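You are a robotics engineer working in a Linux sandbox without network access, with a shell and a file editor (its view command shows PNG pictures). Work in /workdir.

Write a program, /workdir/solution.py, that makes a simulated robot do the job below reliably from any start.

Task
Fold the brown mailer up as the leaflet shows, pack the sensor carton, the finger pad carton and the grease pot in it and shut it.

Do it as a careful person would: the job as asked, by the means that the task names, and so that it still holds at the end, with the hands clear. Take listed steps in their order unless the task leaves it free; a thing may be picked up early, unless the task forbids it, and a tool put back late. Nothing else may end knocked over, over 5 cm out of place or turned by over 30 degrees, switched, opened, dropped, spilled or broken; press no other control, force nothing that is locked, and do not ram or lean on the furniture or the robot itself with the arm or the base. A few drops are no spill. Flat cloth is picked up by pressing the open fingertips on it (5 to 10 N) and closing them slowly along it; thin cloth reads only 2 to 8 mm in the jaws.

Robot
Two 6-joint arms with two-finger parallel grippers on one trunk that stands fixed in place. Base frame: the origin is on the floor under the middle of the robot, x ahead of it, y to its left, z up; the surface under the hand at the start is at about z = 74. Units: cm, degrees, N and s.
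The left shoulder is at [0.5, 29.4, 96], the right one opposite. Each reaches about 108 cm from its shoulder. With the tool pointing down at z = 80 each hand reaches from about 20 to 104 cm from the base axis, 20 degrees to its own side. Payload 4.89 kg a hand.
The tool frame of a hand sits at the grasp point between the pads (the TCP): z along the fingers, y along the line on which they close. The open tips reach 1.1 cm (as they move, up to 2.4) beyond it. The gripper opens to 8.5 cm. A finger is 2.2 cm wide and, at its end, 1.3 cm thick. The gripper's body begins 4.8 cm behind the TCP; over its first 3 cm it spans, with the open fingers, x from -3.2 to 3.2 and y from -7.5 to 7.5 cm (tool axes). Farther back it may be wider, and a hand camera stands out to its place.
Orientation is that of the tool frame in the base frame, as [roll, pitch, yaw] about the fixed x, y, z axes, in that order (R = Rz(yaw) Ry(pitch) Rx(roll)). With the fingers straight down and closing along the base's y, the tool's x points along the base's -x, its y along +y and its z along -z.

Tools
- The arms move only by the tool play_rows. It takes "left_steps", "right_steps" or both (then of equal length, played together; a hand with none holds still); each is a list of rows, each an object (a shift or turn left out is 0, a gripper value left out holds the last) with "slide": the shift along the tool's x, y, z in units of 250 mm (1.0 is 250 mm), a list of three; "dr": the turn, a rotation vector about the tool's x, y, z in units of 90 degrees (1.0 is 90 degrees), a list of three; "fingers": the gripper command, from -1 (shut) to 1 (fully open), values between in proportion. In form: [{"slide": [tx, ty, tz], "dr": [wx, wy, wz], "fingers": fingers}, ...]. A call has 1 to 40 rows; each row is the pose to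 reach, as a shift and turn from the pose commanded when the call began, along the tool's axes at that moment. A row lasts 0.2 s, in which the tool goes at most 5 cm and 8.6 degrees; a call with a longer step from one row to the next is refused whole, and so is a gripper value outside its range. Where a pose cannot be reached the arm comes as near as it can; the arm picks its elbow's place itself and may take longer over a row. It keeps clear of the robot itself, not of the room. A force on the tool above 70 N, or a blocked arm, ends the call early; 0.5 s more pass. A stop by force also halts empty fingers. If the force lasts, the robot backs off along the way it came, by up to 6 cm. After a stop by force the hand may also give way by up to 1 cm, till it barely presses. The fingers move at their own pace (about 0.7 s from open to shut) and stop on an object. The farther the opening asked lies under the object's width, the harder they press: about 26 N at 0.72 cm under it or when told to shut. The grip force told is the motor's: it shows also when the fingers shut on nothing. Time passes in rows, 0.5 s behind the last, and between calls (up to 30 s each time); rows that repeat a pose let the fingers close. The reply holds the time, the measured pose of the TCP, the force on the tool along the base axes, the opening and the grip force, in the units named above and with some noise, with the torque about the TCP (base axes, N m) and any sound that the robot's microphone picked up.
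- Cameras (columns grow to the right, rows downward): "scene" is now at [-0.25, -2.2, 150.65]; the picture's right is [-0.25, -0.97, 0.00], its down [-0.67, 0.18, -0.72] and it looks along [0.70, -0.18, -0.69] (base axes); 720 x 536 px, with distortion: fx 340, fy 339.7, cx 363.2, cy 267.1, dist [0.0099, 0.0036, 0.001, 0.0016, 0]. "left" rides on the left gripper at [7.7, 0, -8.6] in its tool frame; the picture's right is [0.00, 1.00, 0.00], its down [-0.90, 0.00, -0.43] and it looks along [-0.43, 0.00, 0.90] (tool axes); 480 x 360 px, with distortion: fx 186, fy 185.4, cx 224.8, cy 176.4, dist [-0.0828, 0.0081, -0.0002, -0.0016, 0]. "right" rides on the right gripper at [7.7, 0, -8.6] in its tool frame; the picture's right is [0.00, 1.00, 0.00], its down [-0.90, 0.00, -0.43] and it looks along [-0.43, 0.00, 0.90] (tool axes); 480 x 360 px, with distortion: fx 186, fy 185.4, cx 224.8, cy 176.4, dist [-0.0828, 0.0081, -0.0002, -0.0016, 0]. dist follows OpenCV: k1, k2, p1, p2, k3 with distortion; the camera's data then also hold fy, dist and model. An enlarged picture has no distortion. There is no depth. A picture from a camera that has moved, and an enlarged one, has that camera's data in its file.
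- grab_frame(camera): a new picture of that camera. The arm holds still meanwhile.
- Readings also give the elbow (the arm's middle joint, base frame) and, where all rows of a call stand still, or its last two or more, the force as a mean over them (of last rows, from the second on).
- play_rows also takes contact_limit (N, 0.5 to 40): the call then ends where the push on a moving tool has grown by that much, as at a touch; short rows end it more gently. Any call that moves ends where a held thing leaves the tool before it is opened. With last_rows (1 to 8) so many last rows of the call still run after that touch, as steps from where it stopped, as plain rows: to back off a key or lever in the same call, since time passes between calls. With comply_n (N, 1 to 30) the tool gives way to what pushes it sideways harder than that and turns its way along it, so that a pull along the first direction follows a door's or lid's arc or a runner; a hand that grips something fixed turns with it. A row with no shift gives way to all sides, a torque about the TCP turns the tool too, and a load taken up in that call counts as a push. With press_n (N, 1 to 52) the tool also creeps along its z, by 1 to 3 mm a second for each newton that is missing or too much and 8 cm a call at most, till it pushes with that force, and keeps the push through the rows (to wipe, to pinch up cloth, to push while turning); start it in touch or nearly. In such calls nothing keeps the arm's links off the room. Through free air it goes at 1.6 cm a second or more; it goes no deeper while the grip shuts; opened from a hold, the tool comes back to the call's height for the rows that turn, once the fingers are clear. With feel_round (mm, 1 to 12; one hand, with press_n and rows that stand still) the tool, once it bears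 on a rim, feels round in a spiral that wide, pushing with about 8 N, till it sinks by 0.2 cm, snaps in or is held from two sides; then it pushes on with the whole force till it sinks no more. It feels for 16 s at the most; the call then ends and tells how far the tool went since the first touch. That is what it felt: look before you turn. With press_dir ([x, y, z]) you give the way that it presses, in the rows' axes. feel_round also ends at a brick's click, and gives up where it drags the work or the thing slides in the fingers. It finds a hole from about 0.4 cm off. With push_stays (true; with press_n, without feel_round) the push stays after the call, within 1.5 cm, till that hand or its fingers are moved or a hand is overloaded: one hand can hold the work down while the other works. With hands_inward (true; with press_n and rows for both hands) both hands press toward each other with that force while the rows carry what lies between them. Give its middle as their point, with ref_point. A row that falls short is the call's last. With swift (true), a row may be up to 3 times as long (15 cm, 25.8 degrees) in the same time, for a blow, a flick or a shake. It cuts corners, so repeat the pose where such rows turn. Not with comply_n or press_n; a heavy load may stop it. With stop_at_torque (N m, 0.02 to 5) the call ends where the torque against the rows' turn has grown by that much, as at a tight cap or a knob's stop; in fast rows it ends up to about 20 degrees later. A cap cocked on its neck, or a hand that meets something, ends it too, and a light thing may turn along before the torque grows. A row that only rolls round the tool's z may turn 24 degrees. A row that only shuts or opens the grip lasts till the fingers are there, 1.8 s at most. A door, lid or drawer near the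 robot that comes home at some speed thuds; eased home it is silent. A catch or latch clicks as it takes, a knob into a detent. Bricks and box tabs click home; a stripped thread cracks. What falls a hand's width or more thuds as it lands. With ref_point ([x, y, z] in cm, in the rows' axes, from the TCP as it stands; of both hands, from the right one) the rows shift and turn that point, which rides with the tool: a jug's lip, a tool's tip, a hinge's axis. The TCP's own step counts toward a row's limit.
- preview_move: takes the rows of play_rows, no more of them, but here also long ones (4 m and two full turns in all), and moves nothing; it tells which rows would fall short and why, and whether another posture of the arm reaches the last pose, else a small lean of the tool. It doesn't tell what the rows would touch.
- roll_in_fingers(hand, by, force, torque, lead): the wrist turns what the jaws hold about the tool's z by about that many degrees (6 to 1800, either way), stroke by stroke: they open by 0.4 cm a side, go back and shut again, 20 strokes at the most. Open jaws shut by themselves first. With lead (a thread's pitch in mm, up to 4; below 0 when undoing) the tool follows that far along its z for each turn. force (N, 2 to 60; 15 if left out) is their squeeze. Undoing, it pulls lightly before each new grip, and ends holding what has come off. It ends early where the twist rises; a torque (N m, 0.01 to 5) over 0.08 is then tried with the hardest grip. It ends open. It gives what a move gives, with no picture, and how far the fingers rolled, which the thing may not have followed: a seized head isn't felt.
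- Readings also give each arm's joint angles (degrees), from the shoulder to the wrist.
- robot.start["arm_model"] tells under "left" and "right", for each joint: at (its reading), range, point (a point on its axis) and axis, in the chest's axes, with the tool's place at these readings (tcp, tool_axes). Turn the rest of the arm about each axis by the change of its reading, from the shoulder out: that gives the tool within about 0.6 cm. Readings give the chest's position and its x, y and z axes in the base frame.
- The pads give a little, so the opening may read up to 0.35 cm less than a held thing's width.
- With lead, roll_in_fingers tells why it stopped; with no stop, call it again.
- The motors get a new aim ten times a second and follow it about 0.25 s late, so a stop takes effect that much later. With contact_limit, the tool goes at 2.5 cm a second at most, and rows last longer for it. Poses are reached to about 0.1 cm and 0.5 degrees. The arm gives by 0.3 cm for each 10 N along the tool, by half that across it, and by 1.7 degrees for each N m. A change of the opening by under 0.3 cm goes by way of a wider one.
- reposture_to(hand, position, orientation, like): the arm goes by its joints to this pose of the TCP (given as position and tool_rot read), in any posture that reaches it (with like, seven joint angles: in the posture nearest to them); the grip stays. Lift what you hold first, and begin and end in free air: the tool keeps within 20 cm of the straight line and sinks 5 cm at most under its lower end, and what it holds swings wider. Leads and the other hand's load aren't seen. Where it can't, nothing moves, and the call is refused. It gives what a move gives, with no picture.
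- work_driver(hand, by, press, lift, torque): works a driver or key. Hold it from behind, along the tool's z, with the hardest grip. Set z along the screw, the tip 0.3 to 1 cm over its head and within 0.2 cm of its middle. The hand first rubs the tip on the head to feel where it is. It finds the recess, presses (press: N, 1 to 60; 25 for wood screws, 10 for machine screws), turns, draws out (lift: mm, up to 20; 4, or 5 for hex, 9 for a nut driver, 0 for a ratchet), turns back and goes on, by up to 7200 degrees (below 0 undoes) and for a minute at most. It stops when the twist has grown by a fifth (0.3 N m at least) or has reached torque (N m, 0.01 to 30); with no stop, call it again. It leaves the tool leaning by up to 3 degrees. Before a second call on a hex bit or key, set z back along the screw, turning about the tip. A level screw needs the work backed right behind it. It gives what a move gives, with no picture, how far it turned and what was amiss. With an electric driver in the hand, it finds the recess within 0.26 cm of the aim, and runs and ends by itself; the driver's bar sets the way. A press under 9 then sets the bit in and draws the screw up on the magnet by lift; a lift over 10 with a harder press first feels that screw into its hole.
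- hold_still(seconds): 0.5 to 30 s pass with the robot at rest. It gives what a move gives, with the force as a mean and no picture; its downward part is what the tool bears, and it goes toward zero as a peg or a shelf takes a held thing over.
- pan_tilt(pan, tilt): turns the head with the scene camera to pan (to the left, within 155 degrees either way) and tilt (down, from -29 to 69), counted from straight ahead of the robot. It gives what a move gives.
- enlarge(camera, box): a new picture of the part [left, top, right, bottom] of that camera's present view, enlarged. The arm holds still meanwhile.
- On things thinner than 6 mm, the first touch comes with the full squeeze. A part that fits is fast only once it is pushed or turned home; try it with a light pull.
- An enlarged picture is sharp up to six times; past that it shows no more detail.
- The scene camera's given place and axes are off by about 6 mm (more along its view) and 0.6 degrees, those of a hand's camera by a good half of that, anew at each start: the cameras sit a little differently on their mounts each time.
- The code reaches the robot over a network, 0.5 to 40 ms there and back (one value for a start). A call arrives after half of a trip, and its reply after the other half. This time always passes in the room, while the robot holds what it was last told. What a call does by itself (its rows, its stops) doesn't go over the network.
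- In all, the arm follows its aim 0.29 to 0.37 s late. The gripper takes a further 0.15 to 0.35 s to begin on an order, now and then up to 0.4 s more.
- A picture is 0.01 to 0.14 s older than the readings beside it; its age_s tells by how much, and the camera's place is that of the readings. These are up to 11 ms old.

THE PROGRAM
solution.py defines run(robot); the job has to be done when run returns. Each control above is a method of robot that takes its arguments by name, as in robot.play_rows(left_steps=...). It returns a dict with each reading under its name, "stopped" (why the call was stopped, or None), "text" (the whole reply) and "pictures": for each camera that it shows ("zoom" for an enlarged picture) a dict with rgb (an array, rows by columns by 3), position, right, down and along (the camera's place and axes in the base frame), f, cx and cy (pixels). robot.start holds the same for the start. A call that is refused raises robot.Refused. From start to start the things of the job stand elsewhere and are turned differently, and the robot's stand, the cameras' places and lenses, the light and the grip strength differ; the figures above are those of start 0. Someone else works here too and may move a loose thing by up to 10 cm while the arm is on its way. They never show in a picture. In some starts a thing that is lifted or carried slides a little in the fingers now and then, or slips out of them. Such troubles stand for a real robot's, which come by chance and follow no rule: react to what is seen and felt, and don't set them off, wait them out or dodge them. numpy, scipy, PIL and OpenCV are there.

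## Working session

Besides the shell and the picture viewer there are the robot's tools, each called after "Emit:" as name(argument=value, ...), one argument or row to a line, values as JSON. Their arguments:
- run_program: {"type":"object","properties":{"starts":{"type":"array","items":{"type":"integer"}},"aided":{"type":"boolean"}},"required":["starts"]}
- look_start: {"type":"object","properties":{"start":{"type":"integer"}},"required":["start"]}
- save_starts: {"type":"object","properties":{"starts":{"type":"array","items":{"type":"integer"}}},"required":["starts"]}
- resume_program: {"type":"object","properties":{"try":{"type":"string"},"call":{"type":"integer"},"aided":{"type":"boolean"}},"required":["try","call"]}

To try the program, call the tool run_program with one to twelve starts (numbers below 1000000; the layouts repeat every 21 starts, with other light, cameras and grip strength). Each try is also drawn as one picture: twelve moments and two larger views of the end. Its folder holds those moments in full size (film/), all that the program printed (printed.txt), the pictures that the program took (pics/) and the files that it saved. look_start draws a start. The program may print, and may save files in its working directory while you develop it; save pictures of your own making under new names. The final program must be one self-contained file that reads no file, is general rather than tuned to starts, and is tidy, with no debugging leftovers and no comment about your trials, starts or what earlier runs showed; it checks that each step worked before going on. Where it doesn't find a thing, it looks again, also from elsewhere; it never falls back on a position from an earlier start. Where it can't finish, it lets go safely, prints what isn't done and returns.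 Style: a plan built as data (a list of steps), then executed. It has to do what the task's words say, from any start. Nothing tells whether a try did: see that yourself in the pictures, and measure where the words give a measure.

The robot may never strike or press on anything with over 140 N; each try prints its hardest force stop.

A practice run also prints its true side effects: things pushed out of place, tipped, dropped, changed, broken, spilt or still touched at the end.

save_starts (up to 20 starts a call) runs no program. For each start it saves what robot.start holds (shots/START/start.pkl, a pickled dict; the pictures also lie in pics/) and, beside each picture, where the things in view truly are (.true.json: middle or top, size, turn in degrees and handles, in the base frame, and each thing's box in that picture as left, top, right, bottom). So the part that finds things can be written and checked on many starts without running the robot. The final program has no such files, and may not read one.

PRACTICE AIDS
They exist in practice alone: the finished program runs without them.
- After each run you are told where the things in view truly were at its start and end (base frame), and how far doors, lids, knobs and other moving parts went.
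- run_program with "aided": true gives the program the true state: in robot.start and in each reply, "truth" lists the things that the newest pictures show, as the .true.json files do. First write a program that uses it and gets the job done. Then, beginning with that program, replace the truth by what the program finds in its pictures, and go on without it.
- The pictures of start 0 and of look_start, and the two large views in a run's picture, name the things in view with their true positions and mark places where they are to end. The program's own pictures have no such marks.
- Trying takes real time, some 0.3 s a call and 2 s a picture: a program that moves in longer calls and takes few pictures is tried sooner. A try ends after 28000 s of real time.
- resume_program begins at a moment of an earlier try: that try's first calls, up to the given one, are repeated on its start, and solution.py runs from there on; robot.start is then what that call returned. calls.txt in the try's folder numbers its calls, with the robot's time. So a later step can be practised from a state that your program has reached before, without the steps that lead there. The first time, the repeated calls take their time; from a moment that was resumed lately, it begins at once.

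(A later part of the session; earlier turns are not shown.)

```bash
cd /workdir && cat dev/base.py dev/steps.py dev/e7.py
```

```text
import math, time
import numpy as np
import cv2
from scipy.spatial.transform import Rotation as Rot
from PIL import Image

HANDS = ('left', 'right')
Z = np.array([0., 0., 1.])
def unit(v):
    v = np.asarray(v, float); return v / np.linalg.norm(v)
def rotv(axis, deg):
    return Rot.from_rotvec(unit(axis) * math.radians(deg)).as_matrix()
def rot_angle(A, B):
    return math.degrees(np.linalg.norm(Rot.from_matrix(A.T @ B).as_rotvec()))
def slerp(A, B, s):
    return A @ Rot.from_rotvec(Rot.from_matrix(A.T @ B).as_rotvec() * s).as_matrix()
def frame(z, x=None, y=None):
    z = unit(z)
    if x is not None:
        x = unit(np.asarray(x, float) - z * np.dot(x, z)); y = np.cross(z, x)
    else:
        y = unit(np.asarray(y, float) - z * np.dot(y, z)); x = np.cross(y, z)
    return np.column_stack([x, y, z])
def tip_len(opening):
    # how far the finger ends reach beyond the TCP
    return math.sqrt(5.715 ** 2 - (opening / 2 - .6) ** 2) - 3.283

class Bot:
    def __init__(s, robot):
        s.ncall = -1; s.scene = robot.start.get('pictures', {}).get('scene'); s.r = robot; s.last = robot.start; s.cmd = {}; s.open = {}; s.truth = {}
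        s.note(robot.start)
        for h in HANDS:
            s.cmd[h] = s.pose(h); s.open[h] = min(8.5, s.last[h + '_opening'])
    def note(s, r):
        if 'left_position' in r: s.last = r
        s.seen = set(); s.ncall += 1
        for t in r.get('truth') or []:
            s.truth[t['name'].replace('brown mailer ', '')] = t; s.seen.add(t['name'].replace('brown mailer ', ''))
        return r
    def pose(s, h):
        return np.array(s.last[h + '_position'], float), Rot.from_euler('xyz', s.last[h + '_tool_rot'], degrees=True).as_matrix()
    def force(s, h): return np.array(s.last[h + '_wrist_force'])
    def play(s, paths, **kw):
        """paths: hand -> list of (p, R, opening), one per row"""
        w = check(s, paths)
        if w['gap'] < 1 or w['spare'] < 1.5 or w['roll'] > 170: log('CHECK', w)
        if w['gap'] < -1 or w['spare'] < 0 or w['roll'] > 175: raise RuntimeError(str(w))
        n = max(len(v) for v in paths.values())
        paths = {h: v + [v[-1]] * (n - len(v)) for h, v in paths.items()}
        for a in range(0, n, 40):
            args = {}
            for h, v in paths.items():
                p0, R0 = s.cmd[h]; rows = []
                for p, R, o in v[a:a + 40]:
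                    row = {'slide': (R0.T @ (p - p0) / 25).tolist(), 'dr': (Rot.from_matrix(R0.T @ R).as_rotvec() / (math.pi / 2)).tolist()}
                    if o is not None: row['fingers'] = float(np.clip(o / 4.25 - 1, -1, 1))
                    rows.append(row)
                args[h + '_steps'] = rows
            r = s.note(s.r.play_rows(**args, **kw))
            for h, v in paths.items():
                p, R, o = v[a:a + 40][-1]
                s.cmd[h] = s.pose(h) if r['stopped'] or 'press_n' in kw else (p, R)
                if o is not None: s.open[h] = o
            extra = [l for l in r['text'].split('\n') if not l.startswith(('t:', 'left_', 'right_', 'chest', 'head', 'left joints', 'right joints', 'stopped'))]
            if extra: log('   !!', ' | '.join(extra)[:300])
            if r['stopped']: break
        return r
    def path(s, h, way, v=4.5, w=8., start=None):
        p0, R0 = start or s.cmd[h]; out = []
        for wp in way:
            p, R = np.asarray(wp[0], float), wp[1]; o = wp[2] if len(wp) > 2 else None
            n = max(1, math.ceil(max(np.linalg.norm(p - p0) / v, rot_angle(R0, R) / w) - 1e-6))
            out += [(p0 + (p - p0) * k / n, slerp(R0, R, k / n), o) for k in range(1, n + 1)]
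            p0, R0 = p, R
        return out
    def go(s, v=4.5, w=8., hold=0, opts=None, **ways):
        paths = {h: s.path(h, way, v, w) for h, way in ways.items()}
        for h in paths: paths[h] += [paths[h][-1]] * hold
        return s.play(paths, **(opts or {}))
    def mailer(s):
        m = s.truth['brown mailer']; A = [[0, 0]]; B = [m['centre'][:2]]
        for k, uv in {'left outer wall': (-9.08, 0), 'right outer wall': (9.08, 0), 'front wall': (0, -5.1), 'back wall': (0, 5.1)}.items():
            if k in s.seen: A.append(uv); B.append(s.truth[k]['pivot'][:2])
        A = np.array(A) @ [1, 1j]; B = np.array(B) @ [1, 1j]
        w = np.sum((B - B.mean()) * np.conj(A - A.mean())) + 70 * np.exp(1j * math.radians(m['yaw'])); w /= abs(w); c = B.mean() - w * A.mean()
        return np.array([c.real, c.imag, 74.0]), rotv(Z, math.degrees(np.angle(w)))
    def angles(s):
        ab = lambda k: ''.join(w[0] for w in k.split()).upper()
        m = s.truth['brown mailer']
        return ' '.join(f"{ab(k)}={t['now']:.0f}" + ('' if k in s.seen else '?') for k, t in sorted(s.truth.items()) if 'now' in t and abs(t['now']) > .5) + f" M={m['centre']} {m['yaw']} t{m['tilt']}"
    def zoom(s, cam, pt, half, name=None):
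        c = s.scene if cam == 'scene' and s.scene else s.note(s.r.grab_frame(camera=cam))['pictures'][cam]
        if cam == 'scene': s.scene = c
        d = np.asarray(pt) - c['position']; z = d @ c['along']
        x = c['cx'] + c['f'] * (d @ c['right']) / z; y = c['cy'] + c['f'] * (d @ c['down']) / z; hw = c['f'] * half / z
        H, W = c['rgb'].shape[:2]
        box = [int(max(0, x - hw)), int(max(0, y - hw * .75)), int(min(W, x + hw)), int(min(H, y + hw * .75))]
        r = s.r.enlarge(camera=cam, box=box); s.ncall += 1
        if name: Image.fromarray(r['pictures']['zoom']['rgb']).save(name + '.png')
        return r['pictures']['zoom']

def tool(F, tip, z, x=None, y=None, o=0., off=(0, 0, 0)):
    """pose whose finger end (plus off, tool axes) is at tip; all in frame F"""
    c, M = F
    R = M @ frame(z, x=x, y=y)
    return (c + M @ np.asarray(tip, float) - R @ (np.array([0, 0, tip_len(o)]) + off), R, o)
def lean(deg, toward):
    """tool axis for a hand whose wrist leans by deg toward a level direction"""
    t = unit(list(toward) + [0]) if len(toward) == 2 else unit(toward); a = math.radians(deg)
    return -(Z * math.cos(a) + t * math.sin(a))
LOG = open('log.txt', 'w')
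def log(*a):
    print(*a, file=LOG, flush=True)
def f1(v): return '[' + ' '.join(f'{x:.1f}' for x in v) + ']'
def f2(v): return '[' + ' '.join(f'{x:.2f}' for x in v) + ']'
def st(b, F, tag=''):
    c, M = F; out = []
    for h in HANDS:
        p, R = b.pose(h); o = b.last[h + '_opening']
        out.append(f"{h[0]}:{f2(M.T @ (p + R[:, 2] * tip_len(o) - c))} F{f1(M.T @ b.force(h))}")
    log(f"#{b.ncall} {b.last['t']:.0f}s {tag}", *out, (b.last['stopped'] or '')[:40], b.angles())
up = lambda t, d: (t[0] + Z * d, t[1], t[2])
def touch(b, h, depth=3., n=3., way=-Z):
    p, R = b.cmd[h]
    return b.go(v=.15, opts=dict(contact_limit=n), **{h: [(p + way * depth, R)]})
def press(b, h, n):
    touch(b, h); p, R = b.cmd[h]
    return b.go(v=.25, hold=1, **{h: [(p - Z * n / 33, R)]})
def press(b, h, n):
    touch(b, h); p, R = b.cmd[h]
    return b.go(hold=6, opts=dict(press_n=n, push_stays=True, press_dir=(R.T @ -Z).tolist()), **{h: [(p, R)]})

HAND = {1: 'right', -1: 'left'}
FRONT = (0, -1)
def place(F, pose):
    return (F[0] + F[1] @ pose[0], F[1] @ pose[1], pose[2])
def grip(tip, R, o=0., off=(0, 0, 0)):
    return (np.asarray(tip, float) - R @ (np.array([0, 0, tip_len(o)]) + off), R, o)
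def attitude(cam, deg=0., toward=None):
    """fingers down, the camera on the side cam (u, v); then the wrist leans by deg toward a direction"""
    t = unit([*(cam if toward is None else toward), 0])
    return rotv(np.cross(Z, t), deg) @ frame(-Z, x=[*cam, 0])
def pushing(point, normal, R):
    """closed fingers that touch the plane through point from the side normal"""
    n = unit(normal); t = (R.T @ n)[:2]; half = np.array([1.1, 1.3])
    corner = -half * np.clip(t * 4, -1, 1)
    return grip(point + n * (half @ abs(t) + corner @ t), R, 0., (*corner, 0))
def standing(uv, R):
    """closed fingers with their lowest corner on the card"""
    return grip([*uv, .15 + 1.1 * abs(R[2, 0]) + 1.3 * abs(R[2, 1])], R)
def chain(wall, lid):
    """the tuck flap's crease for the angles of back wall and lid to the table"""
    a, b = math.radians(wall), math.radians(lid)
    return 5.1 + 5.18 * math.cos(a) + 9.97 * math.cos(b), .075 + 5.18 * math.sin(a) + 9.97 * math.sin(b)
def polar(hinge, out, r, deg):
    a = math.radians(deg)
    return np.array([*hinge, 0.]) + np.array([*out, 0.]) * r * math.cos(a) + Z * r * math.sin(a)
def at_edge(point, out, R):
    """upright closed fingers, with the lower edge that faces against out at point"""
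    return pushing(point, [*out, 0], R)
def raised(pose, z):
    p, R, o = pose
    return (p + Z * max(0., z - (p + R[:, 2] * tip_len(o))[2]), R, o)

def show(b, F, tag): st(b, F, tag)
def mv(b, F, h, poses, **k): return b.go(**{h: [place(F, p) for p in poses]}, **k)
def now(b, F, h):
    p, R = b.cmd[h]
    return (F[1].T @ (p - F[0]), F[1].T @ R, b.open[h])
def transit(b, F, z, **goals):
    ways = {h: [place(F, p) for p in (raised(now(b, F, h), z), raised(g, z), g)] for h, g in goals.items()}
    paths = {h: [] for h in goals}
    for i in range(3):
        part = {h: b.path(h, [w[i]], start=paths[h][-1][:2] if i else None) for h, w in ways.items()}
        n = max(map(len, part.values()))
        for h in goals: paths[h] += part[h] + part[h][-1:] * (n - len(part[h]))
    return b.play(paths)
def dwell(b, t): b.note(b.r.hold_still(seconds=t))
def sync(b, h):
    b.cmd[h] = b.pose(h)
def let_go(b, h):
    p, R = b.cmd[h]
    b.go(v=.6, hold=2, **{h: [(p + Z * 3.6, R)]}); sync(b, h)
def hold_down(b, h, against=np.zeros(3), n=42):
    touch(b, h); p, R = b.cmd[h]
    opts = dict(press_n=n, push_stays=True, press_dir=(R.T @ -Z).tolist())
    radial = unit((p - [6, 42 * SIDE[h], 0]) * [1, 1, 0])
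    b.go(v=.06, hold=4, opts=opts, **{h: [(p - radial * .2, R)]})
    p, R = b.cmd[h]; side = (b.force(h) - against) * [1, 1, 0]
    if np.linalg.norm(side) > 3: b.go(v=.06, hold=2, opts=opts, **{h: [(p + side / 40, R)]})
def lift_flap(b, F, h, hinge, out, L, R, top, drift=(0, 0)):
    """lift a flat flap by friction on its edge and push it over to the angle top"""
    hinge = np.array(hinge, float)
    E = lambda d, z: at_edge(polar(hinge, out, L + d, 0) + Z * z, out, R)
    push = lambda: (F[1].T @ b.force(h))[:2] @ out
    for bite in (.33, .45, .55):
        mv(b, F, h, [E(.8, .5)], v=1.5, hold=2); sync(b, h)
        way, d = [E(.5, -.03)], -.25
        for _ in range(6):
            mv(b, F, h, way + [E(d, -.03)], v=.3, hold=2); way = []
            show(b, F, f'edge {d:.2f}')
            if push() > 3: break
            d -= .2
        found = d + push() / 30
        def P(a):
            r = L - np.interp(a, [0, 15, 35, 55, 90], [bite, bite, .25, .4, 1.])
            return at_edge(polar(hinge + np.array(out) * found + np.array(drift) * np.clip((a - 70) / 50, 0, 1), out, r, a) + Z * np.interp(a, [0, 90, 180], [-.03, 0, .15]), out, R)
        b.play({h: [place(F, P(a)) for a in (0, 0, 1.5, 3.5, 6, 9, 13, 18, 24, 30, 36, 42, 42, 42)]}); show(b, F, f'42 {found:.2f}')
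        if push() > 1.: break
    if top > 45: mv(b, F, h, [P(a) for a in list(range(50, top, 9)) + [top]], v=.8, hold=3); show(b, F, f'top {top}')
    return P
def back_wall(b, F, s):
    w, k = HAND[s], HAND[-s]; u = s * 1.
    H = standing([-s * 4.5, -3], attitude(FRONT, 35, [-s * .7, -1])); R = attitude(FRONT)
    transit(b, F, 12, **{k: raised(H, 2.), w: at_edge(np.array([u, 26., 2.]), (0, 1), R)})
    hold_down(b, k, F[1] @ [0, -4, 0]); show(b, F, 'held')
    P = lift_flap(b, F, w, (u, 20.25), (0, 1), 4.85, R, 135)
    u = s * 1.
    def T(wall, lid, o=0., dv=0., deep=-1.4, deg=0.):
        R = attitude([s, 0], deg, (0, 1))
        return grip(np.array([u, *chain(wall, lid)]) + [0, dv, 0] + R[:, 2] * deep, R, o)
    L = lambda wall, lid, o=0.: T(wall, lid, o, 0., 1.5, 90. - lid)
    mv(b, F, w, [P(110), P(85), P(60), raised(P(60), 7), raised(T(0, 0, 5., .5), 7)], v=1.8, hold=1); sync(b, w)
    mv(b, F, w, [T(0, 0, 5., .5)], v=1.8, hold=1); show(b, F, 'straddle')
    mv(b, F, w, [T(0, 0, 3., .3), T(0, 0, 0.)], hold=4); show(b, F, 'pinched')
    mv(b, F, w, [T(a, a + min(14, a)) for a in range(0, 81, 8)], v=1.8, hold=1); show(b, F, 'lifted')
    mv(b, F, w, [T(80, 94, .9)], hold=2); show(b, F, 'loose')
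    mv(b, F, w, [L(90, 90, .9)], v=.8, hold=1); show(b, F, 'down')
    mv(b, F, w, [L(90, 90)], hold=3); show(b, F, 'on lid')
    mv(b, F, w, [L(*k) for k in ((95, 85), (105, 80), (120, 78))], v=.8, hold=1); show(b, F, '120')
    mv(b, F, w, [L(*k) for k in ((135, 80), (148, 84), (157, 87), (165, 89))], v=.8, hold=2); dwell(b, 8); show(b, F, 'over')
    mv(b, F, w, [L(*k) for k in ((150, 85), (130, 77), (112, 70), (98, 64))], v=1.2); show(b, F, 'back')
    mv(b, F, w, [L(98, 64, 4.)], hold=3); show(b, F, 'open')
    p, R, o = L(98, 64, 4.)
    mv(b, F, w, [(p - R[:, 2] * 8, R, o)], v=1.5); show(b, F, 'free')
def front_wall(b, F, s):
    w, k = HAND[s], HAND[-s]; R = attitude(FRONT)
    H = standing([-s * 3.5, 2.7], attitude(FRONT, 33, [-s, -.15]))
    let_go(b, k); show(b, F, 'let go')
    transit(b, F, 3, **{k: raised(H, 2.)}); F = b.mailer()
    transit(b, F, 22, **{w: at_edge(np.array([s * 2.6, -11.2, 2.]), FRONT, R)})
    hold_down(b, k, F[1] @ [0, 4, 0]); show(b, F, 'held')
    P = lift_flap(b, F, w, (s * 2.6, -5.1), FRONT, 5.2, R, 163, drift=(s * 4, 0)); dwell(b, 7)
    mv(b, F, w, [P(a) for a in (150, 130, 110, 90, 70)] + [raised(P(70), 8)], v=1.5); show(b, F, 'free')
def look(b, F, name):
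    b.zoom('scene', F[0] + F[1] @ [0, 4, 5], 24, name)

def ear_pose(s, e, a):
    """the finger behind the ear on side s of the front (e = -1) or back (e = 1) wall, at its angle a"""
    t = math.radians(a); r = np.interp(a, [40, 90], [3.3, 2.6])
    along, normal = np.array([s * math.cos(t), -e * math.sin(t), 0]), np.array([s * math.sin(t), e * math.cos(t), 0])
    if e < 0: R = attitude([s * np.interp(a, [40, 120], [1, 0]), -1.], np.interp(a, [100, 150], [0, 8]), [0, 1])
    else:
        turn = math.radians(np.interp(a, [20, 120], [10, 85]))
        cam = [s * math.cos(turn), -math.sin(turn)]
        R = attitude(cam, np.interp(a, [0, 60, 120], [42, 30, 14]), np.array(cam) + [s * .6, 0])
    return pushing(np.array([s * 8.85, e * 5.1, np.interp(a, [130, 155], [2.3, 1.1])]) + along * r + normal * .08, normal, R)
def ear_way(s, e, top):
    first = ear_pose(s, e, 10)
    way = [shifted(first, [s * du, e * dv, 0]) for du, dv in (((3.5, 5.7), (-1.1, 5.3), (-.2, 2.5)) if e > 0 else ((-1.2, 5.6), (-.2, 2.5)))]
    return way + [ear_pose(s, e, a) for a in list(range(10, top, 10)) + [top]]
def holder(s):
    return standing([-s * 4.7, -1.3], attitude(FRONT, 15))
def side_holder(s):
    return standing([-s * 12.8, 0], attitude(FRONT, 15, [-s, 0]))

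def ears(b, F, s, top=165):
    w = HAND[s]
    for e in (1, -1):
        way = ear_way(s, e, top)
        transit(b, F, 8, **{w: way[0]})
        mv(b, F, w, way[1:], v=1.2, hold=2); dwell(b, 4); show(b, F, f'ear {s} {e}')
        back = ear_pose(s, e, 125)
        mv(b, F, w, [ear_pose(s, e, 145), back, raised(back, 7.5)], v=1.2, hold=2); show(b, F, 'free')
def side_point(s, wall, inner, r):
    d = lambda a: np.array([s * math.cos(math.radians(a)), 0, math.sin(math.radians(a))])
    return np.array([s * 9.08, 0, .075]) + 5.2 * d(wall) + .48 * d((wall + inner) / 2) + r * d(inner) + .08 * d(inner - 90), d(max(inner, 90) - 90)
def side_push(s, wall, inner, r, turn):
    t = math.radians(turn)
    return pushing(*side_point(s, wall, inner, r), attitude([s * math.cos(t), -math.sin(t)]))
def side_pose(s, wall, inner, r, deg, o):
    """the inner finger on the inner wall; the angles of both walls are to the table"""
    R = attitude(FRONT, deg, [s, 0]); back = 1.3 * np.clip(4 * math.sin(math.radians(inner + deg)), 0, 1); a = math.radians(deg)
    return grip(side_point(s, wall, inner, r)[0] + np.array([s * math.cos(a), 0, -math.sin(a)]) * (o / 2 + back), R, o)
def straddle(s, z, deg, o):
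    """the outer finger against the standing outer wall"""
    a = math.radians(deg)
    return grip([s * (9.17 - o / 2 * math.cos(a)), 0, z + o / 2 * math.sin(a)], attitude(FRONT, deg, [s, 0]), o)
def shifted(pose, d): return (pose[0] + d, pose[1], pose[2])
def side_wall(b, F, s):
    w = HAND[s]; R = attitude([s, 0])
    transit(b, F, 9, **{w: at_edge(np.array([s * 20.6, -2.5, 2.]), (s, 0), R)})
    lift_flap(b, F, w, (s * 14.52, -2.5), (s, 0), 5.33, R, 45)
    V = lambda pose, v: shifted(pose, [0, v, 0]); R = attitude(FRONT)
    mv(b, F, w, [V(side_push(s, *k), -2.5) for k in ((12, 58, 4.8, 0), (28, 76, 4.4, 0), (45, 93, 4., 0))], v=.8, hold=1); show(b, F, 'up')
    mv(b, F, w, [V(side_push(s, 45, 93, 4., t), -2.5 + t / 30) for t in range(8, 91, 8)] + [V(side_pose(s, 58, 110, 3.8, 28, 0), 1)], v=.8, hold=1); show(b, F, 'turned')
    mv(b, F, w, [V(side_pose(s, 58, 110, 3.8, 40, 5.5), 1)], v=.8, hold=2); show(b, F, 'opened')
    mv(b, F, w, [V(side_pose(s, *k), 1) for k in ((72, 135, 3.8, 45, 5.5), (82, 155, 3.8, 42, 5.5))], v=.8, hold=1); show(b, F, 'over')
    for k in ((3.3, 35, 5), (3., 15, 4.3), (2.4, 0, 3.3), (2.1, 0, 2.2), (2., 0, 1.2)):
        mv(b, F, w, [V(straddle(s, *k), 1)], v=.6, w=5, hold=1); show(b, F, f'straddle {k}')
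    mv(b, F, w, [grip([s * 8.84, 1, 2], R, 0.)], v=.6, hold=5); show(b, F, 'squeezed')
    mv(b, F, w, [grip([s * 8.84, 1, 2], R, 3.)], v=.6, hold=4); show(b, F, 'opened')
    mv(b, F, w, [grip([s * 8.84, 1, 9], R, 3.)], v=2); show(b, F, 'free')

def aside(s): return grip([s * 17, -8, 14], attitude(FRONT))
def swap(b, F, s, H, against=(0, 0, 0)):
    """the hand of side s works next, the other one holds"""
    let_go(b, HAND[s]) if b.force(HAND[s])[2] > 10 else None
    transit(b, F, 8, **{HAND[s]: aside(s)})
    b.note(b.r.grab_frame(camera='scene')); F = b.mailer()
    transit(b, F, 8, **{HAND[-s]: raised(H, 1.6)})
    hold_down(b, HAND[-s], F[1] @ against); F = b.mailer(); show(b, F, 'held')
    return F

def drag(b, F, h, goal, yaw, s=1, n=30):
    G = (np.array([*goal, 74.]), rotv(Z, yaw)); P = grip([s * 11.7, 0, .15], attitude([s, 0]), 8.2)
    transit(b, F, 12, **{h: raised(P, 1.)}); touch(b, h); p, R = b.cmd[h]
    opts = dict(press_n=n, press_dir=(R.T @ -Z).tolist())
    b.go(hold=3, opts=opts, **{h: [(p, R)]}); p, R = b.cmd[h]; show(b, F, 'pressed'); log(F[1].T @ b.last[h + '_moment'])
    way = []
    for t in np.linspace(0, 1, 12)[1:]:
        T = slerp(F[1], G[1], t) @ F[1].T
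        way.append((F[0] + (G[0] - F[0]) * t + T @ (p - F[0]), T @ R))
    b.go(v=1.5, w=6, hold=1, opts=opts, **{h: way}); show(b, G, 'dragged'); log(G[1].T @ b.last[h + '_moment'])
    let_go(b, h); show(b, G, 'free')
def run(robot):
    b=Bot(robot); F=b.mailer()
    transit(b,F,25,left=aside(-1)); drag(b,F,'right',(64,-16),-105); transit(b,F,12,right=aside(1)); b.note(robot.grab_frame(camera='scene')); F=b.mailer()
    back_wall(b,F,1); F=b.mailer()
    front_wall(b,F,1); let_go(b,'left')
    F=swap(b,F,1,side_holder(1)); ears(b,F,1)
    transit(b,F,8,right=aside(1))
    F=swap(b,F,-1,side_holder(-1)); ears(b,F,-1); look(b,F,'b'); let_go(b,'right')
    F=swap(b,F,-1,holder(-1),(-4,0,0))
    side_wall(b,b.mailer(),-1); look(b,F,'c')
```

Emit:
run_program(
  starts=[10],
  aided=true,
)

```text
start 10: the program ran to its end; ended at 264 s after 100 calls; force stops 0; side effects: spares box is still touched; picture: runs/019_start10/film.png
truly, at the start (base frame, cm): brown mailer middle [66.2, -15.5, 74.1], turned -122.0 degrees; sensor carton middle [94.8, -1.0, 75.1], turned -81.0 degrees; brown mailer inside top [66.5, -15.7, 74.2], turned -122.0 degrees; finger pad carton middle [87.6, 19.1, 75.0], turned 163.0 degrees; grease pot middle [69.8, -39.6, 75.2], turned -21.0 degrees; brown mailer right inner wall middle [57.0, -30.2, 74.1], turned to -0.0 degrees (shut 90.0, open 0.0); brown mailer right wall top middle [58.5, -27.8, 74.1], turned to -0.0 degrees (shut 90.0, open 0.0); brown mailer right outer wall middle [60.0, -25.4, 74.1], turned to -0.0 degrees (shut 90.0, open 0.0); brown mailer right back ear middle [66.7, -28.9, 74.1], turned to 0.0 degrees (shut 90.0, open 0.0); brown mailer right front ear middle [53.9, -20.9, 74.1],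 turned to -0.0 degrees (shut 90.0, open 0.0); brown mailer right lid wing middle [73.9, -32.3, 74.1], turned to 0.0 degrees (shut 90.0, open 0.0); brown mailer back wall middle [72.7, -19.6, 74.1], turned to -0.0 degrees (shut 90.0, open 0.0); brown mailer front wall middle [59.7, -11.4, 74.1], turned to 0.0 degrees (shut 90.0, open 0.0); brown mailer lid middle [79.1, -23.6, 74.1], turned to -0.0 degrees (shut 90.0, open 0.0); brown mailer left front ear middle [65.6, -2.2, 74.1], turned to -0.0 degrees (shut 90.0, open 0.0); brown mailer tuck flap middle [85.3, -27.5, 74.1], turned to -0.0 degrees (shut 90.0, open 0.0)
truly, at the end (base frame, cm): brown mailer middle [68.2, -16.5, 74.1], turned -105.0 degrees; sensor carton middle [94.8, -1.0, 75.1], turned -81.0 degrees; brown mailer inside top [68.6, -16.6, 74.2], turned -105.0 degrees; finger pad carton middle [87.6, 19.1, 75.0], turned 163.0 degrees; grease pot middle [69.8, -39.6, 75.2], turned -21.0 degrees; brown mailer front wall middle [63.2, -15.2, 76.7], turned to 88.2 degrees (shut 90.0, open 0.0); brown mailer right front ear middle [60.6, -25.9, 76.5], turned to 4.2 degrees (shut 90.0, open 0.0); brown mailer right outer wall middle [65.3, -27.8, 74.1], turned to 0.1 degrees (shut 90.0, open 0.0); brown mailer right wall top middle [64.6, -30.6, 74.1], turned to 1.2 degrees (shut 90.0, open 0.0); brown mailer left front ear middle [66.2, -4.6, 76.5], turned to 6.1 degrees (shut 90.0, open 0.0); brown mailer back wall middle [75.7, -18.4, 74.1], turned to -0.0 degrees (shut 90.0, open 0.0); brown mailer right back ear middle [72.8, -29.1, 74.1], turned to 1.2 degrees (shut 90.0, open 0.0); brown mailer left outer wall middle [71.2, -5.2, 74.1], turned to 0.2 degrees (shut 90.0, open 0.0); brown mailer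 left wall top middle [71.9, -2.4, 74.1], turned to 3.9 degrees (shut 90.0, open 0.0); brown mailer right inner wall middle [63.9, -33.2, 74.2], turned to 1.1 degrees (shut 90.0, open 0.0); brown mailer left back ear middle [78.3, -7.7, 74.1], turned to 1.1 degrees (shut 90.0, open 0.0)
truly, parts that move: brown mailer right inner wall turns from 90 (shut) to 0 (open) degrees: -0 at the start, -0 to 1.2 on the way, 1.1 at the end; brown mailer right wall top turns from 90 (shut) to 0 (open) degrees: -0 at the start, -0 to 2.3 on the way, 1.2 at the end; brown mailer right outer wall turns from 90 (shut) to 0 (open) degrees: -0 at the start, -0.2 to 0.2 on the way, 0.1 at the end; brown mailer right back ear turns from 90 (shut) to 0 (open) degrees: 0 at the start, 0 to 1.3 on the way, 1.2 at the end; brown mailer right front ear turns from 90 (shut) to 0 (open) degrees: -0 at the start, -69.4 to 4.4 on the way, 4.2 at the end; brown mailer right lid wing turns from 90 (shut) to 0 (open) degrees: 0 at the start, 0 to 1.1 on the way, 1.1 at the end; brown mailer back wall turns from 90 (shut) to 0 (open) degrees: -0 at the start, -0 to 0.9 on the way, -0 at the end; brown mailer front wall turns from 90 (shut) to 0 (open) degrees: 0 at the start, 0 to 161.6 on the way, 88.2 at the end
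```

```bash
cd /workdir && ./lg 200 | grep -v edge | cut -c1-230; cat runs/019_start10/printed.txt | head
```

```text
/workdir/runs/019_start10
#4 10s pressed l:[-16.85 -8.08 14.10] F[0.5 -0.8 0.1] r:[11.68 0.08 0.12] F[6.1 -4.2 29.1]  RWT=1 M=[66.2, -15.5, 74.1] -122.0 t0
[-0.47698531 -0.08593611  0.01      ]
#5 14s dragged l:[-19.55 -0.81 14.09] F[1.0 -0.6 1.1] r:[11.33 0.01 0.11] F[-6.2 -6.9 30.2]  RWT=1 M=[64.0, -15.7, 74.1] -105.0 t0
[-0.6094126   0.03341086 -0.35      ]
#6 15s free l:[-19.53 -0.75 14.03] F[0.4 0.1 -0.1] r:[11.74 -0.07 0.34] F[0.2 0.6 -0.3] stop 5 (right hand): the held  RWT=1 M=[64.0, -15.9, 74.1] -105.0 t0
#11 28s held l:[-4.39 -3.09 0.72] F[0.5 -3.6 41.0] r:[0.81 27.13 2.21] F[-0.1 -0.1 0.4]  RWT=1? M=[64.0, -15.9, 74.1] -105.0 t0
#14 36s 42 -0.10 l:[-4.39 -3.09 0.72] F[0.8 -4.2 41.0] r:[1.11 24.73 3.24] F[2.2 4.5 1.4]  RWT=1? TF=41 M=[63.9, -15.9, 74.1] -106.0 t0
#15 39s top 135 l:[-4.39 -3.09 0.72] F[-0.4 -3.5 41.3] r:[1.06 18.47 2.81] F[-0.1 -0.1 -0.2]  RWT=1? TF=16 M=[63.9, -15.9, 74.1] -106.0 t0
#17 45s straddle l:[-4.39 -3.09 0.72] F[0.7 -3.7 40.5] r:[1.14 20.71 1.48] F[-0.7 0.2 -0.4]  RWT=1? TF=16 M=[63.9, -15.9, 74.1] -106.0 t0
#18 47s pinched l:[-4.39 -3.09 0.72] F[0.4 -2.6 40.7] r:[1.13 20.29 1.44] F[0.4 -0.5 0.3]  RWT=1? TF=16 M=[63.9, -15.9, 74.1] -106.0 t0
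#19 52s lifted l:[-4.39 -3.09 0.72] F[0.4 -3.5 41.1] r:[1.12 5.28 16.52] F[-0.4 0.1 0.0]  RWT=1 TF=16? M=[63.9, -15.9, 74.1] -106.0 t0
#20 53s loose l:[-4.39 -3.09 0.72] F[0.5 -4.2 40.5] r:[1.09 5.31 16.55] F[-0.3 -0.3 0.8]  RWT=1 TF=16? M=[63.9, -15.9, 74.1] -106.0 t0
#21 55s down l:[-4.39 -3.08 0.72] F[0.5 -3.6 40.9] r:[1.05 5.09 13.72] F[0.6 -0.4 0.6]  RWT=1? TF=16? M=[63.9, -15.9, 74.1] -106.0 t0
#22 57s on lid l:[-4.39 -3.08 0.72] F[-0.2 -3.7 41.0] r:[1.04 5.12 13.72] F[0.3 -1.6 0.3]  RWT=1? TF=16? M=[63.9, -15.9, 74.1] -106.0 t0
#23 58s 120 l:[-4.39 -3.08 0.72] F[0.9 -3.3 40.5] r:[1.07 4.20 12.75] F[-1.0 -1.0 0.8]  RWT=1? TF=16? M=[63.9, -15.9, 74.1] -106.0 t0
#25 70s over l:[-4.39 -3.08 0.72] F[0.3 -3.4 40.8] r:[1.15 0.20 9.77] F[-0.2 -0.3 0.1]  RWT=1 TF=16? M=[64.0, -15.9, 74.1] -106.0 t0
#26 73s back l:[-4.39 -3.08 0.72] F[1.5 -3.2 41.1] r:[1.04 8.07 12.84] F[-0.2 -0.5 -0.6]  RWT=1? TF=16? M=[64.0, -15.9, 74.1] -106.0 t0
#27 74s open l:[-4.39 -3.08 0.72] F[0.3 -3.3 41.1] r:[1.00 8.08 12.89] F[1.1 -0.4 0.6]  RWT=1? TF=16? M=[64.0, -15.9, 74.1] -106.0 t0
#28 76s free l:[-4.39 -3.08 0.72] F[0.6 -3.0 40.7] r:[1.06 11.59 19.98] F[-0.1 -0.4 0.8]  RWT=1 TF=16? M=[64.0, -15.9, 74.1] -106.0 t0
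#29 78s let go l:[-4.45 -3.26 2.11] F[-0.5 -0.0 -0.6] r:[0.99 11.71 19.91] F[1.2 0.1 0.8]  RWT=1 TF=16? M=[63.9, -15.8, 74.1] -106.0 t0
#34 91s held l:[-3.45 2.81 0.50] F[3.4 2.3 42.9] r:[2.64 -12.37 1.98] F[-0.3 0.1 -0.5]  RWT=1? TF=16? M=[63.9, -15.8, 74.1] -106.0 t0
#37 98s 42 -0.08 l:[-3.46 2.81 0.50] F[3.8 3.4 42.7] r:[2.56 -9.85 3.29] F[-0.4 0.8 0.4]  FW=6 RWT=1? TF=16? M=[64.0, -15.9, 74.1] -105.0 t0
#41 107s 42 -0.24 l:[-3.47 2.82 0.50] F[3.5 3.3 41.8] r:[2.57 -9.68 3.28] F[1.0 -2.7 -0.4]  FW=44 RWT=1? TF=16? M=[64.1, -15.9, 74.1] -104.0 t0
#42 112s top 163 l:[-3.46 2.82 0.50] F[4.0 2.6 42.0] r:[6.67 -1.98 1.47] F[-0.4 -3.4 7.3]  FW=160 LFE=-64 RFE=-64 RWT=1 TF=16? M=[64.1, -15.9, 74.1] -104.0 t0
#44 122s free l:[-3.47 2.81 0.50] F[2.9 2.9 43.0] r:[2.68 -7.54 7.91] F[0.6 -0.2 -0.6]  FW=96 LFE=-41 RFE=-39 RWT=1? TF=16? M=[64.1, -15.9, 74.1] -104.0 t0
#51 136s held l:[-12.78 0.05 0.17] F[0.5 -3.3 41.5] r:[16.88 -8.47 13.94] F[0.4 -0.3 -0.4]  FW=96 LFE=-41 LWT=2 RFE=-39 RWT=1 TF=16? M=[63.8, -15.8, 74.1] -104.0 t0
#54 151s ear 1 1 l:[-12.78 0.06 0.17] F[1.4 -2.8 43.1] r:[7.36 3.23 0.61] F[-0.1 0.1 -0.3]  FW=96? LFE=-41 LWT=2 RFE=-39 RWT=1 TF=16? M=[63.8, -15.8, 74.1] -104.0 t0
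#55 154s free l:[-12.78 0.06 0.17] F[0.9 -2.9 42.3] r:[8.86 1.86 7.42] F[1.0 -0.5 0.2]  FW=95 LFE=-41 LWT=2 RFE=-39 RWT=1 TF=16? M=[63.8, -15.8, 74.1] -104.0 t0
#58 166s ear 1 -1 l:[-13.12 0.16 0.15] F[-7.7 0.1 41.0] r:[7.78 -3.31 0.80] F[0.1 0.7 0.1]  FW=98 LBE=1 LFE=-41 LWT=2 RFE=4 RIW=1 RWT=1 TF=16? M=[66.4, -15.6, 74.1] -94.0 t0
#59 169s free l:[-13.12 0.16 0.15] F[-8.5 0.9 41.5] r:[8.88 -1.90 7.35] F[0.2 0.0 -0.7]  FW=96 LBE=1 LFE=-41 LWT=2 RFE=4 RIW=1 RWT=1 TF=16? M=[66.4, -15.6, 74.1] -94.0 t0
#67 184s held l:[-18.02 -7.00 14.00] F[0.5 -0.9 0.1] r:[12.99 -0.10 0.16] F[-1.0 -1.4 43.2]  FW=96 LBE=1? LFE=-41 LWT=1 RFE=4 RIW=1 RWT=2 TF=16? M=[66.0, -15.7, 74.1] -94.0 t0
#70 199s ear -1 1 l:[-7.41 3.31 0.78] F[-0.1 -0.4 0.3] r:[13.00 -0.10 0.16] F[-1.6 -1.7 42.9]  FW=96? LBE=1 LFE=-41 LLW=1? LWT=1 RFE=4 RIW=1 RWT=2 TF=16? M=[66.0, -15.7, 74.1] -94.0 t0
#71 201s free l:[-8.84 2.05 7.53] F[0.2 -0.4 -0.3] r:[13.00 -0.10 0.16] F[-0.6 -1.7 43.4]  FW=96 LBE=1 LFE=-41 LLW=1? LWT=1 RFE=4 RIW=1 RWT=2 TF=16? M=[66.0, -15.7, 74.1] -94.0 t0
#74 214s ear -1 -1 l:[-7.60 -3.11 0.97] F[0.1 0.3 -0.2] r:[13.45 0.03 0.16] F[11.3 -0.5 42.1]  FW=97 LBE=1 LFE=6 LIW=1 LLW=1? LWT=1 RBE=1 RFE=4 RIW=1 RWT=2 TF=16? M=[68.5, -16.9, 74.1] -104.0 t0
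#75 216s free l:[-8.73 -1.70 7.44] F[-0.4 0.8 -0.3] r:[13.44 0.03 0.16] F[10.6 0.1 41.8]  BW=1 FW=96 LBE=1? LFE=6 LIW=1 LLW=1? LWT=1 RBE=1 RFE=4 RIW=1 RWT=2 TF=16? M=[68.5, -16.9, 74.1] -104.0 t0
#83 229s held l:[-15.25 -13.27 13.94] F[-0.2 -0.0 0.1] r:[4.77 -1.31 0.42] F[-0.5 -0.5 42.1]  FW=93 LBE=1? LFE=6 LIW=1? LLW=1? LWT=1? RBE=1 RFE=4 RIW=1 RLW=1 RWT=1 TF=16? M=[68.2, -16.5, 74.1] -105.0 t0
#87 240s 42 -0.08 l:[-19.44 -2.42 3.32] F[-4.0 -0.0 1.9] r:[4.79 -1.30 0.42] F[-1.7 -0.3 42.5]  FW=93 LBE=1? LFE=6 LIW=30 LLW=1? LWT=16 RBE=1 RFE=4 RIW=1 RLW=1? RWT=1 TF=16? M=[68.2, -16.5, 74.1] -105.0 t0
#88 243s up l:[-13.87 -2.48 8.17] F[-0.5 0.2 -0.2] r:[4.79 -1.30 0.42] F[-1.1 -0.8 41.9]  FW=88 LBE=1? LFE=6 LIW=10 LLW=1? LWT=4 RBE=1 RFE=4 RIW=1 RLW=1? RWT=1 TF=16? M=[68.2, -16.5, 74.1] -105.0 t0
#89 247s turned l:[-11.87 1.14 7.90] F[-0.3 0.3 0.0] r:[4.79 -1.30 0.42] F[-0.0 -1.0 41.7]  FW=88 LBE=1 LFE=6 LIW=10 LLW=1? LWT=4 RBE=1 RFE=4 RIW=1? RLW=1? RWT=1 TF=16? M=[68.2, -16.5, 74.1] -105.0 t0
#90 249s opened l:[-13.79 1.20 5.97] F[-0.3 -0.5 0.3] r:[4.79 -1.30 0.42] F[-0.6 -0.8 42.0]  FW=88 LBE=1 LFE=6 LIW=10 LLW=1? LWT=4 RBE=1 RFE=4 RIW=1? RLW=1? RWT=1 TF=16? M=[68.2, -16.5, 74.1] -105.0 t0
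#91 252s over l:[-8.24 1.04 5.55] F[-0.3 0.1 -0.2] r:[4.79 -1.30 0.42] F[-0.5 0.5 41.6]  FW=88 LBE=1 LFE=6 LIW=10 LLW=1? LWT=4 RBE=1 RFE=4 RIW=1? RLW=1? RWT=1 TF=16? M=[68.2, -16.5, 74.1] -105.0 t0
#92 253s straddle (3.3, 35, 5) l:[-7.14 1.12 4.79] F[-0.9 0.4 -0.5] r:[4.79 -1.30 0.42] F[-0.6 -0.5 41.8]  FW=88 LBE=1 LFE=6 LIW=10 LLW=1? LWT=4 RBE=1 RFE=4 RIW=1? RLW=1? RWT=1 TF=16? M=[68.2, -16.5, 74.1] -105.0 t0
#93 254s straddle (3.0, 15, 4.3) l:[-7.09 1.12 3.59] F[-0.8 0.8 0.0] r:[4.80 -1.30 0.42] F[-1.4 -0.1 41.8]  FW=88 LBE=1 LFE=6 LIW=10 LLW=1? LWT=4 RBE=1 RFE=4 RIW=1? RLW=1? RWT=1 TF=16? M=[68.2, -16.5, 74.1] -105.0 t0
CHECK {'gap': 0.9388400640449339, 'spare': 9.48963997739071, 'roll': 14.558138238782886}
#94 256s straddle (2.4, 0, 3.3) l:[-7.53 1.08 2.42] F[0.7 -0.4 -0.2] r:[4.80 -1.30 0.42] F[-0.9 -0.1 42.6]  FW=88 LBE=1 LFE=6 LIW=10 LLW=1? LWT=4 RBE=1 RFE=4 RIW=1? RLW=1? RWT=1 TF=16? M=[68.2, -16.5, 74.1] -105.0 t0
CHECK {'gap': 0.9414895699060335, 'spare': 9.733725288963356, 'roll': 14.184791200278553}
#95 257s straddle (2.1, 0, 2.2) l:[-8.12 1.07 2.14] F[0.8 0.1 0.3] r:[4.80 -1.30 0.42] F[0.0 -1.7 42.5]  FW=88 LBE=1 LFE=6 LIW=10 LLW=1? LWT=4 RBE=1 RFE=4 RIW=1? RLW=1? RWT=1 TF=16? M=[68.2, -16.5, 74.1] -105.0 t0
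#96 259s straddle (2.0, 0, 1.2) l:[-8.69 1.01 2.00] F[0.5 0.1 0.0] r:[4.80 -1.30 0.42] F[-0.4 -0.5 41.9]  FW=88 LBE=1 LFE=6 LIW=10 LLW=1? LWT=4 RBE=1 RFE=4 RIW=1? RLW=1? RWT=1 TF=16? M=[68.2, -16.5, 74.1] -105.0 t0
#97 260s squeezed l:[-8.90 0.99 2.01] F[-0.8 0.1 -0.5] r:[4.80 -1.30 0.42] F[-0.8 0.5 42.3]  FW=88 LBE=1 LFE=6 LIW=10 LLW=1? LWT=4 RBE=1 RFE=4 RIW=1? RLW=1? RWT=1 TF=16? M=[68.2, -16.5, 74.1] -105.0 t0
#98 262s opened l:[-8.92 1.03 2.02] F[-0.2 0.3 0.1] r:[4.80 -1.30 0.42] F[-1.0 -0.2 42.9]  FW=88 LBE=1 LFE=6 LIW=10 LLW=1? LWT=4 RBE=1 RFE=4 RIW=1? RLW=1? RWT=1 TF=16? M=[68.2, -16.5, 74.1] -105.0 t0
#99 264s free l:[-8.90 1.19 9.07] F[0.3 -0.2 0.2] r:[4.80 -1.30 0.42] F[0.0 -0.8 41.8]  FW=88 LBE=1 LFE=6 LIW=10? LLW=1? LWT=4 RBE=1 RFE=4 RIW=1 RLW=1? RWT=1 TF=16? M=[68.2, -16.5, 74.1] -105.0 t0
```

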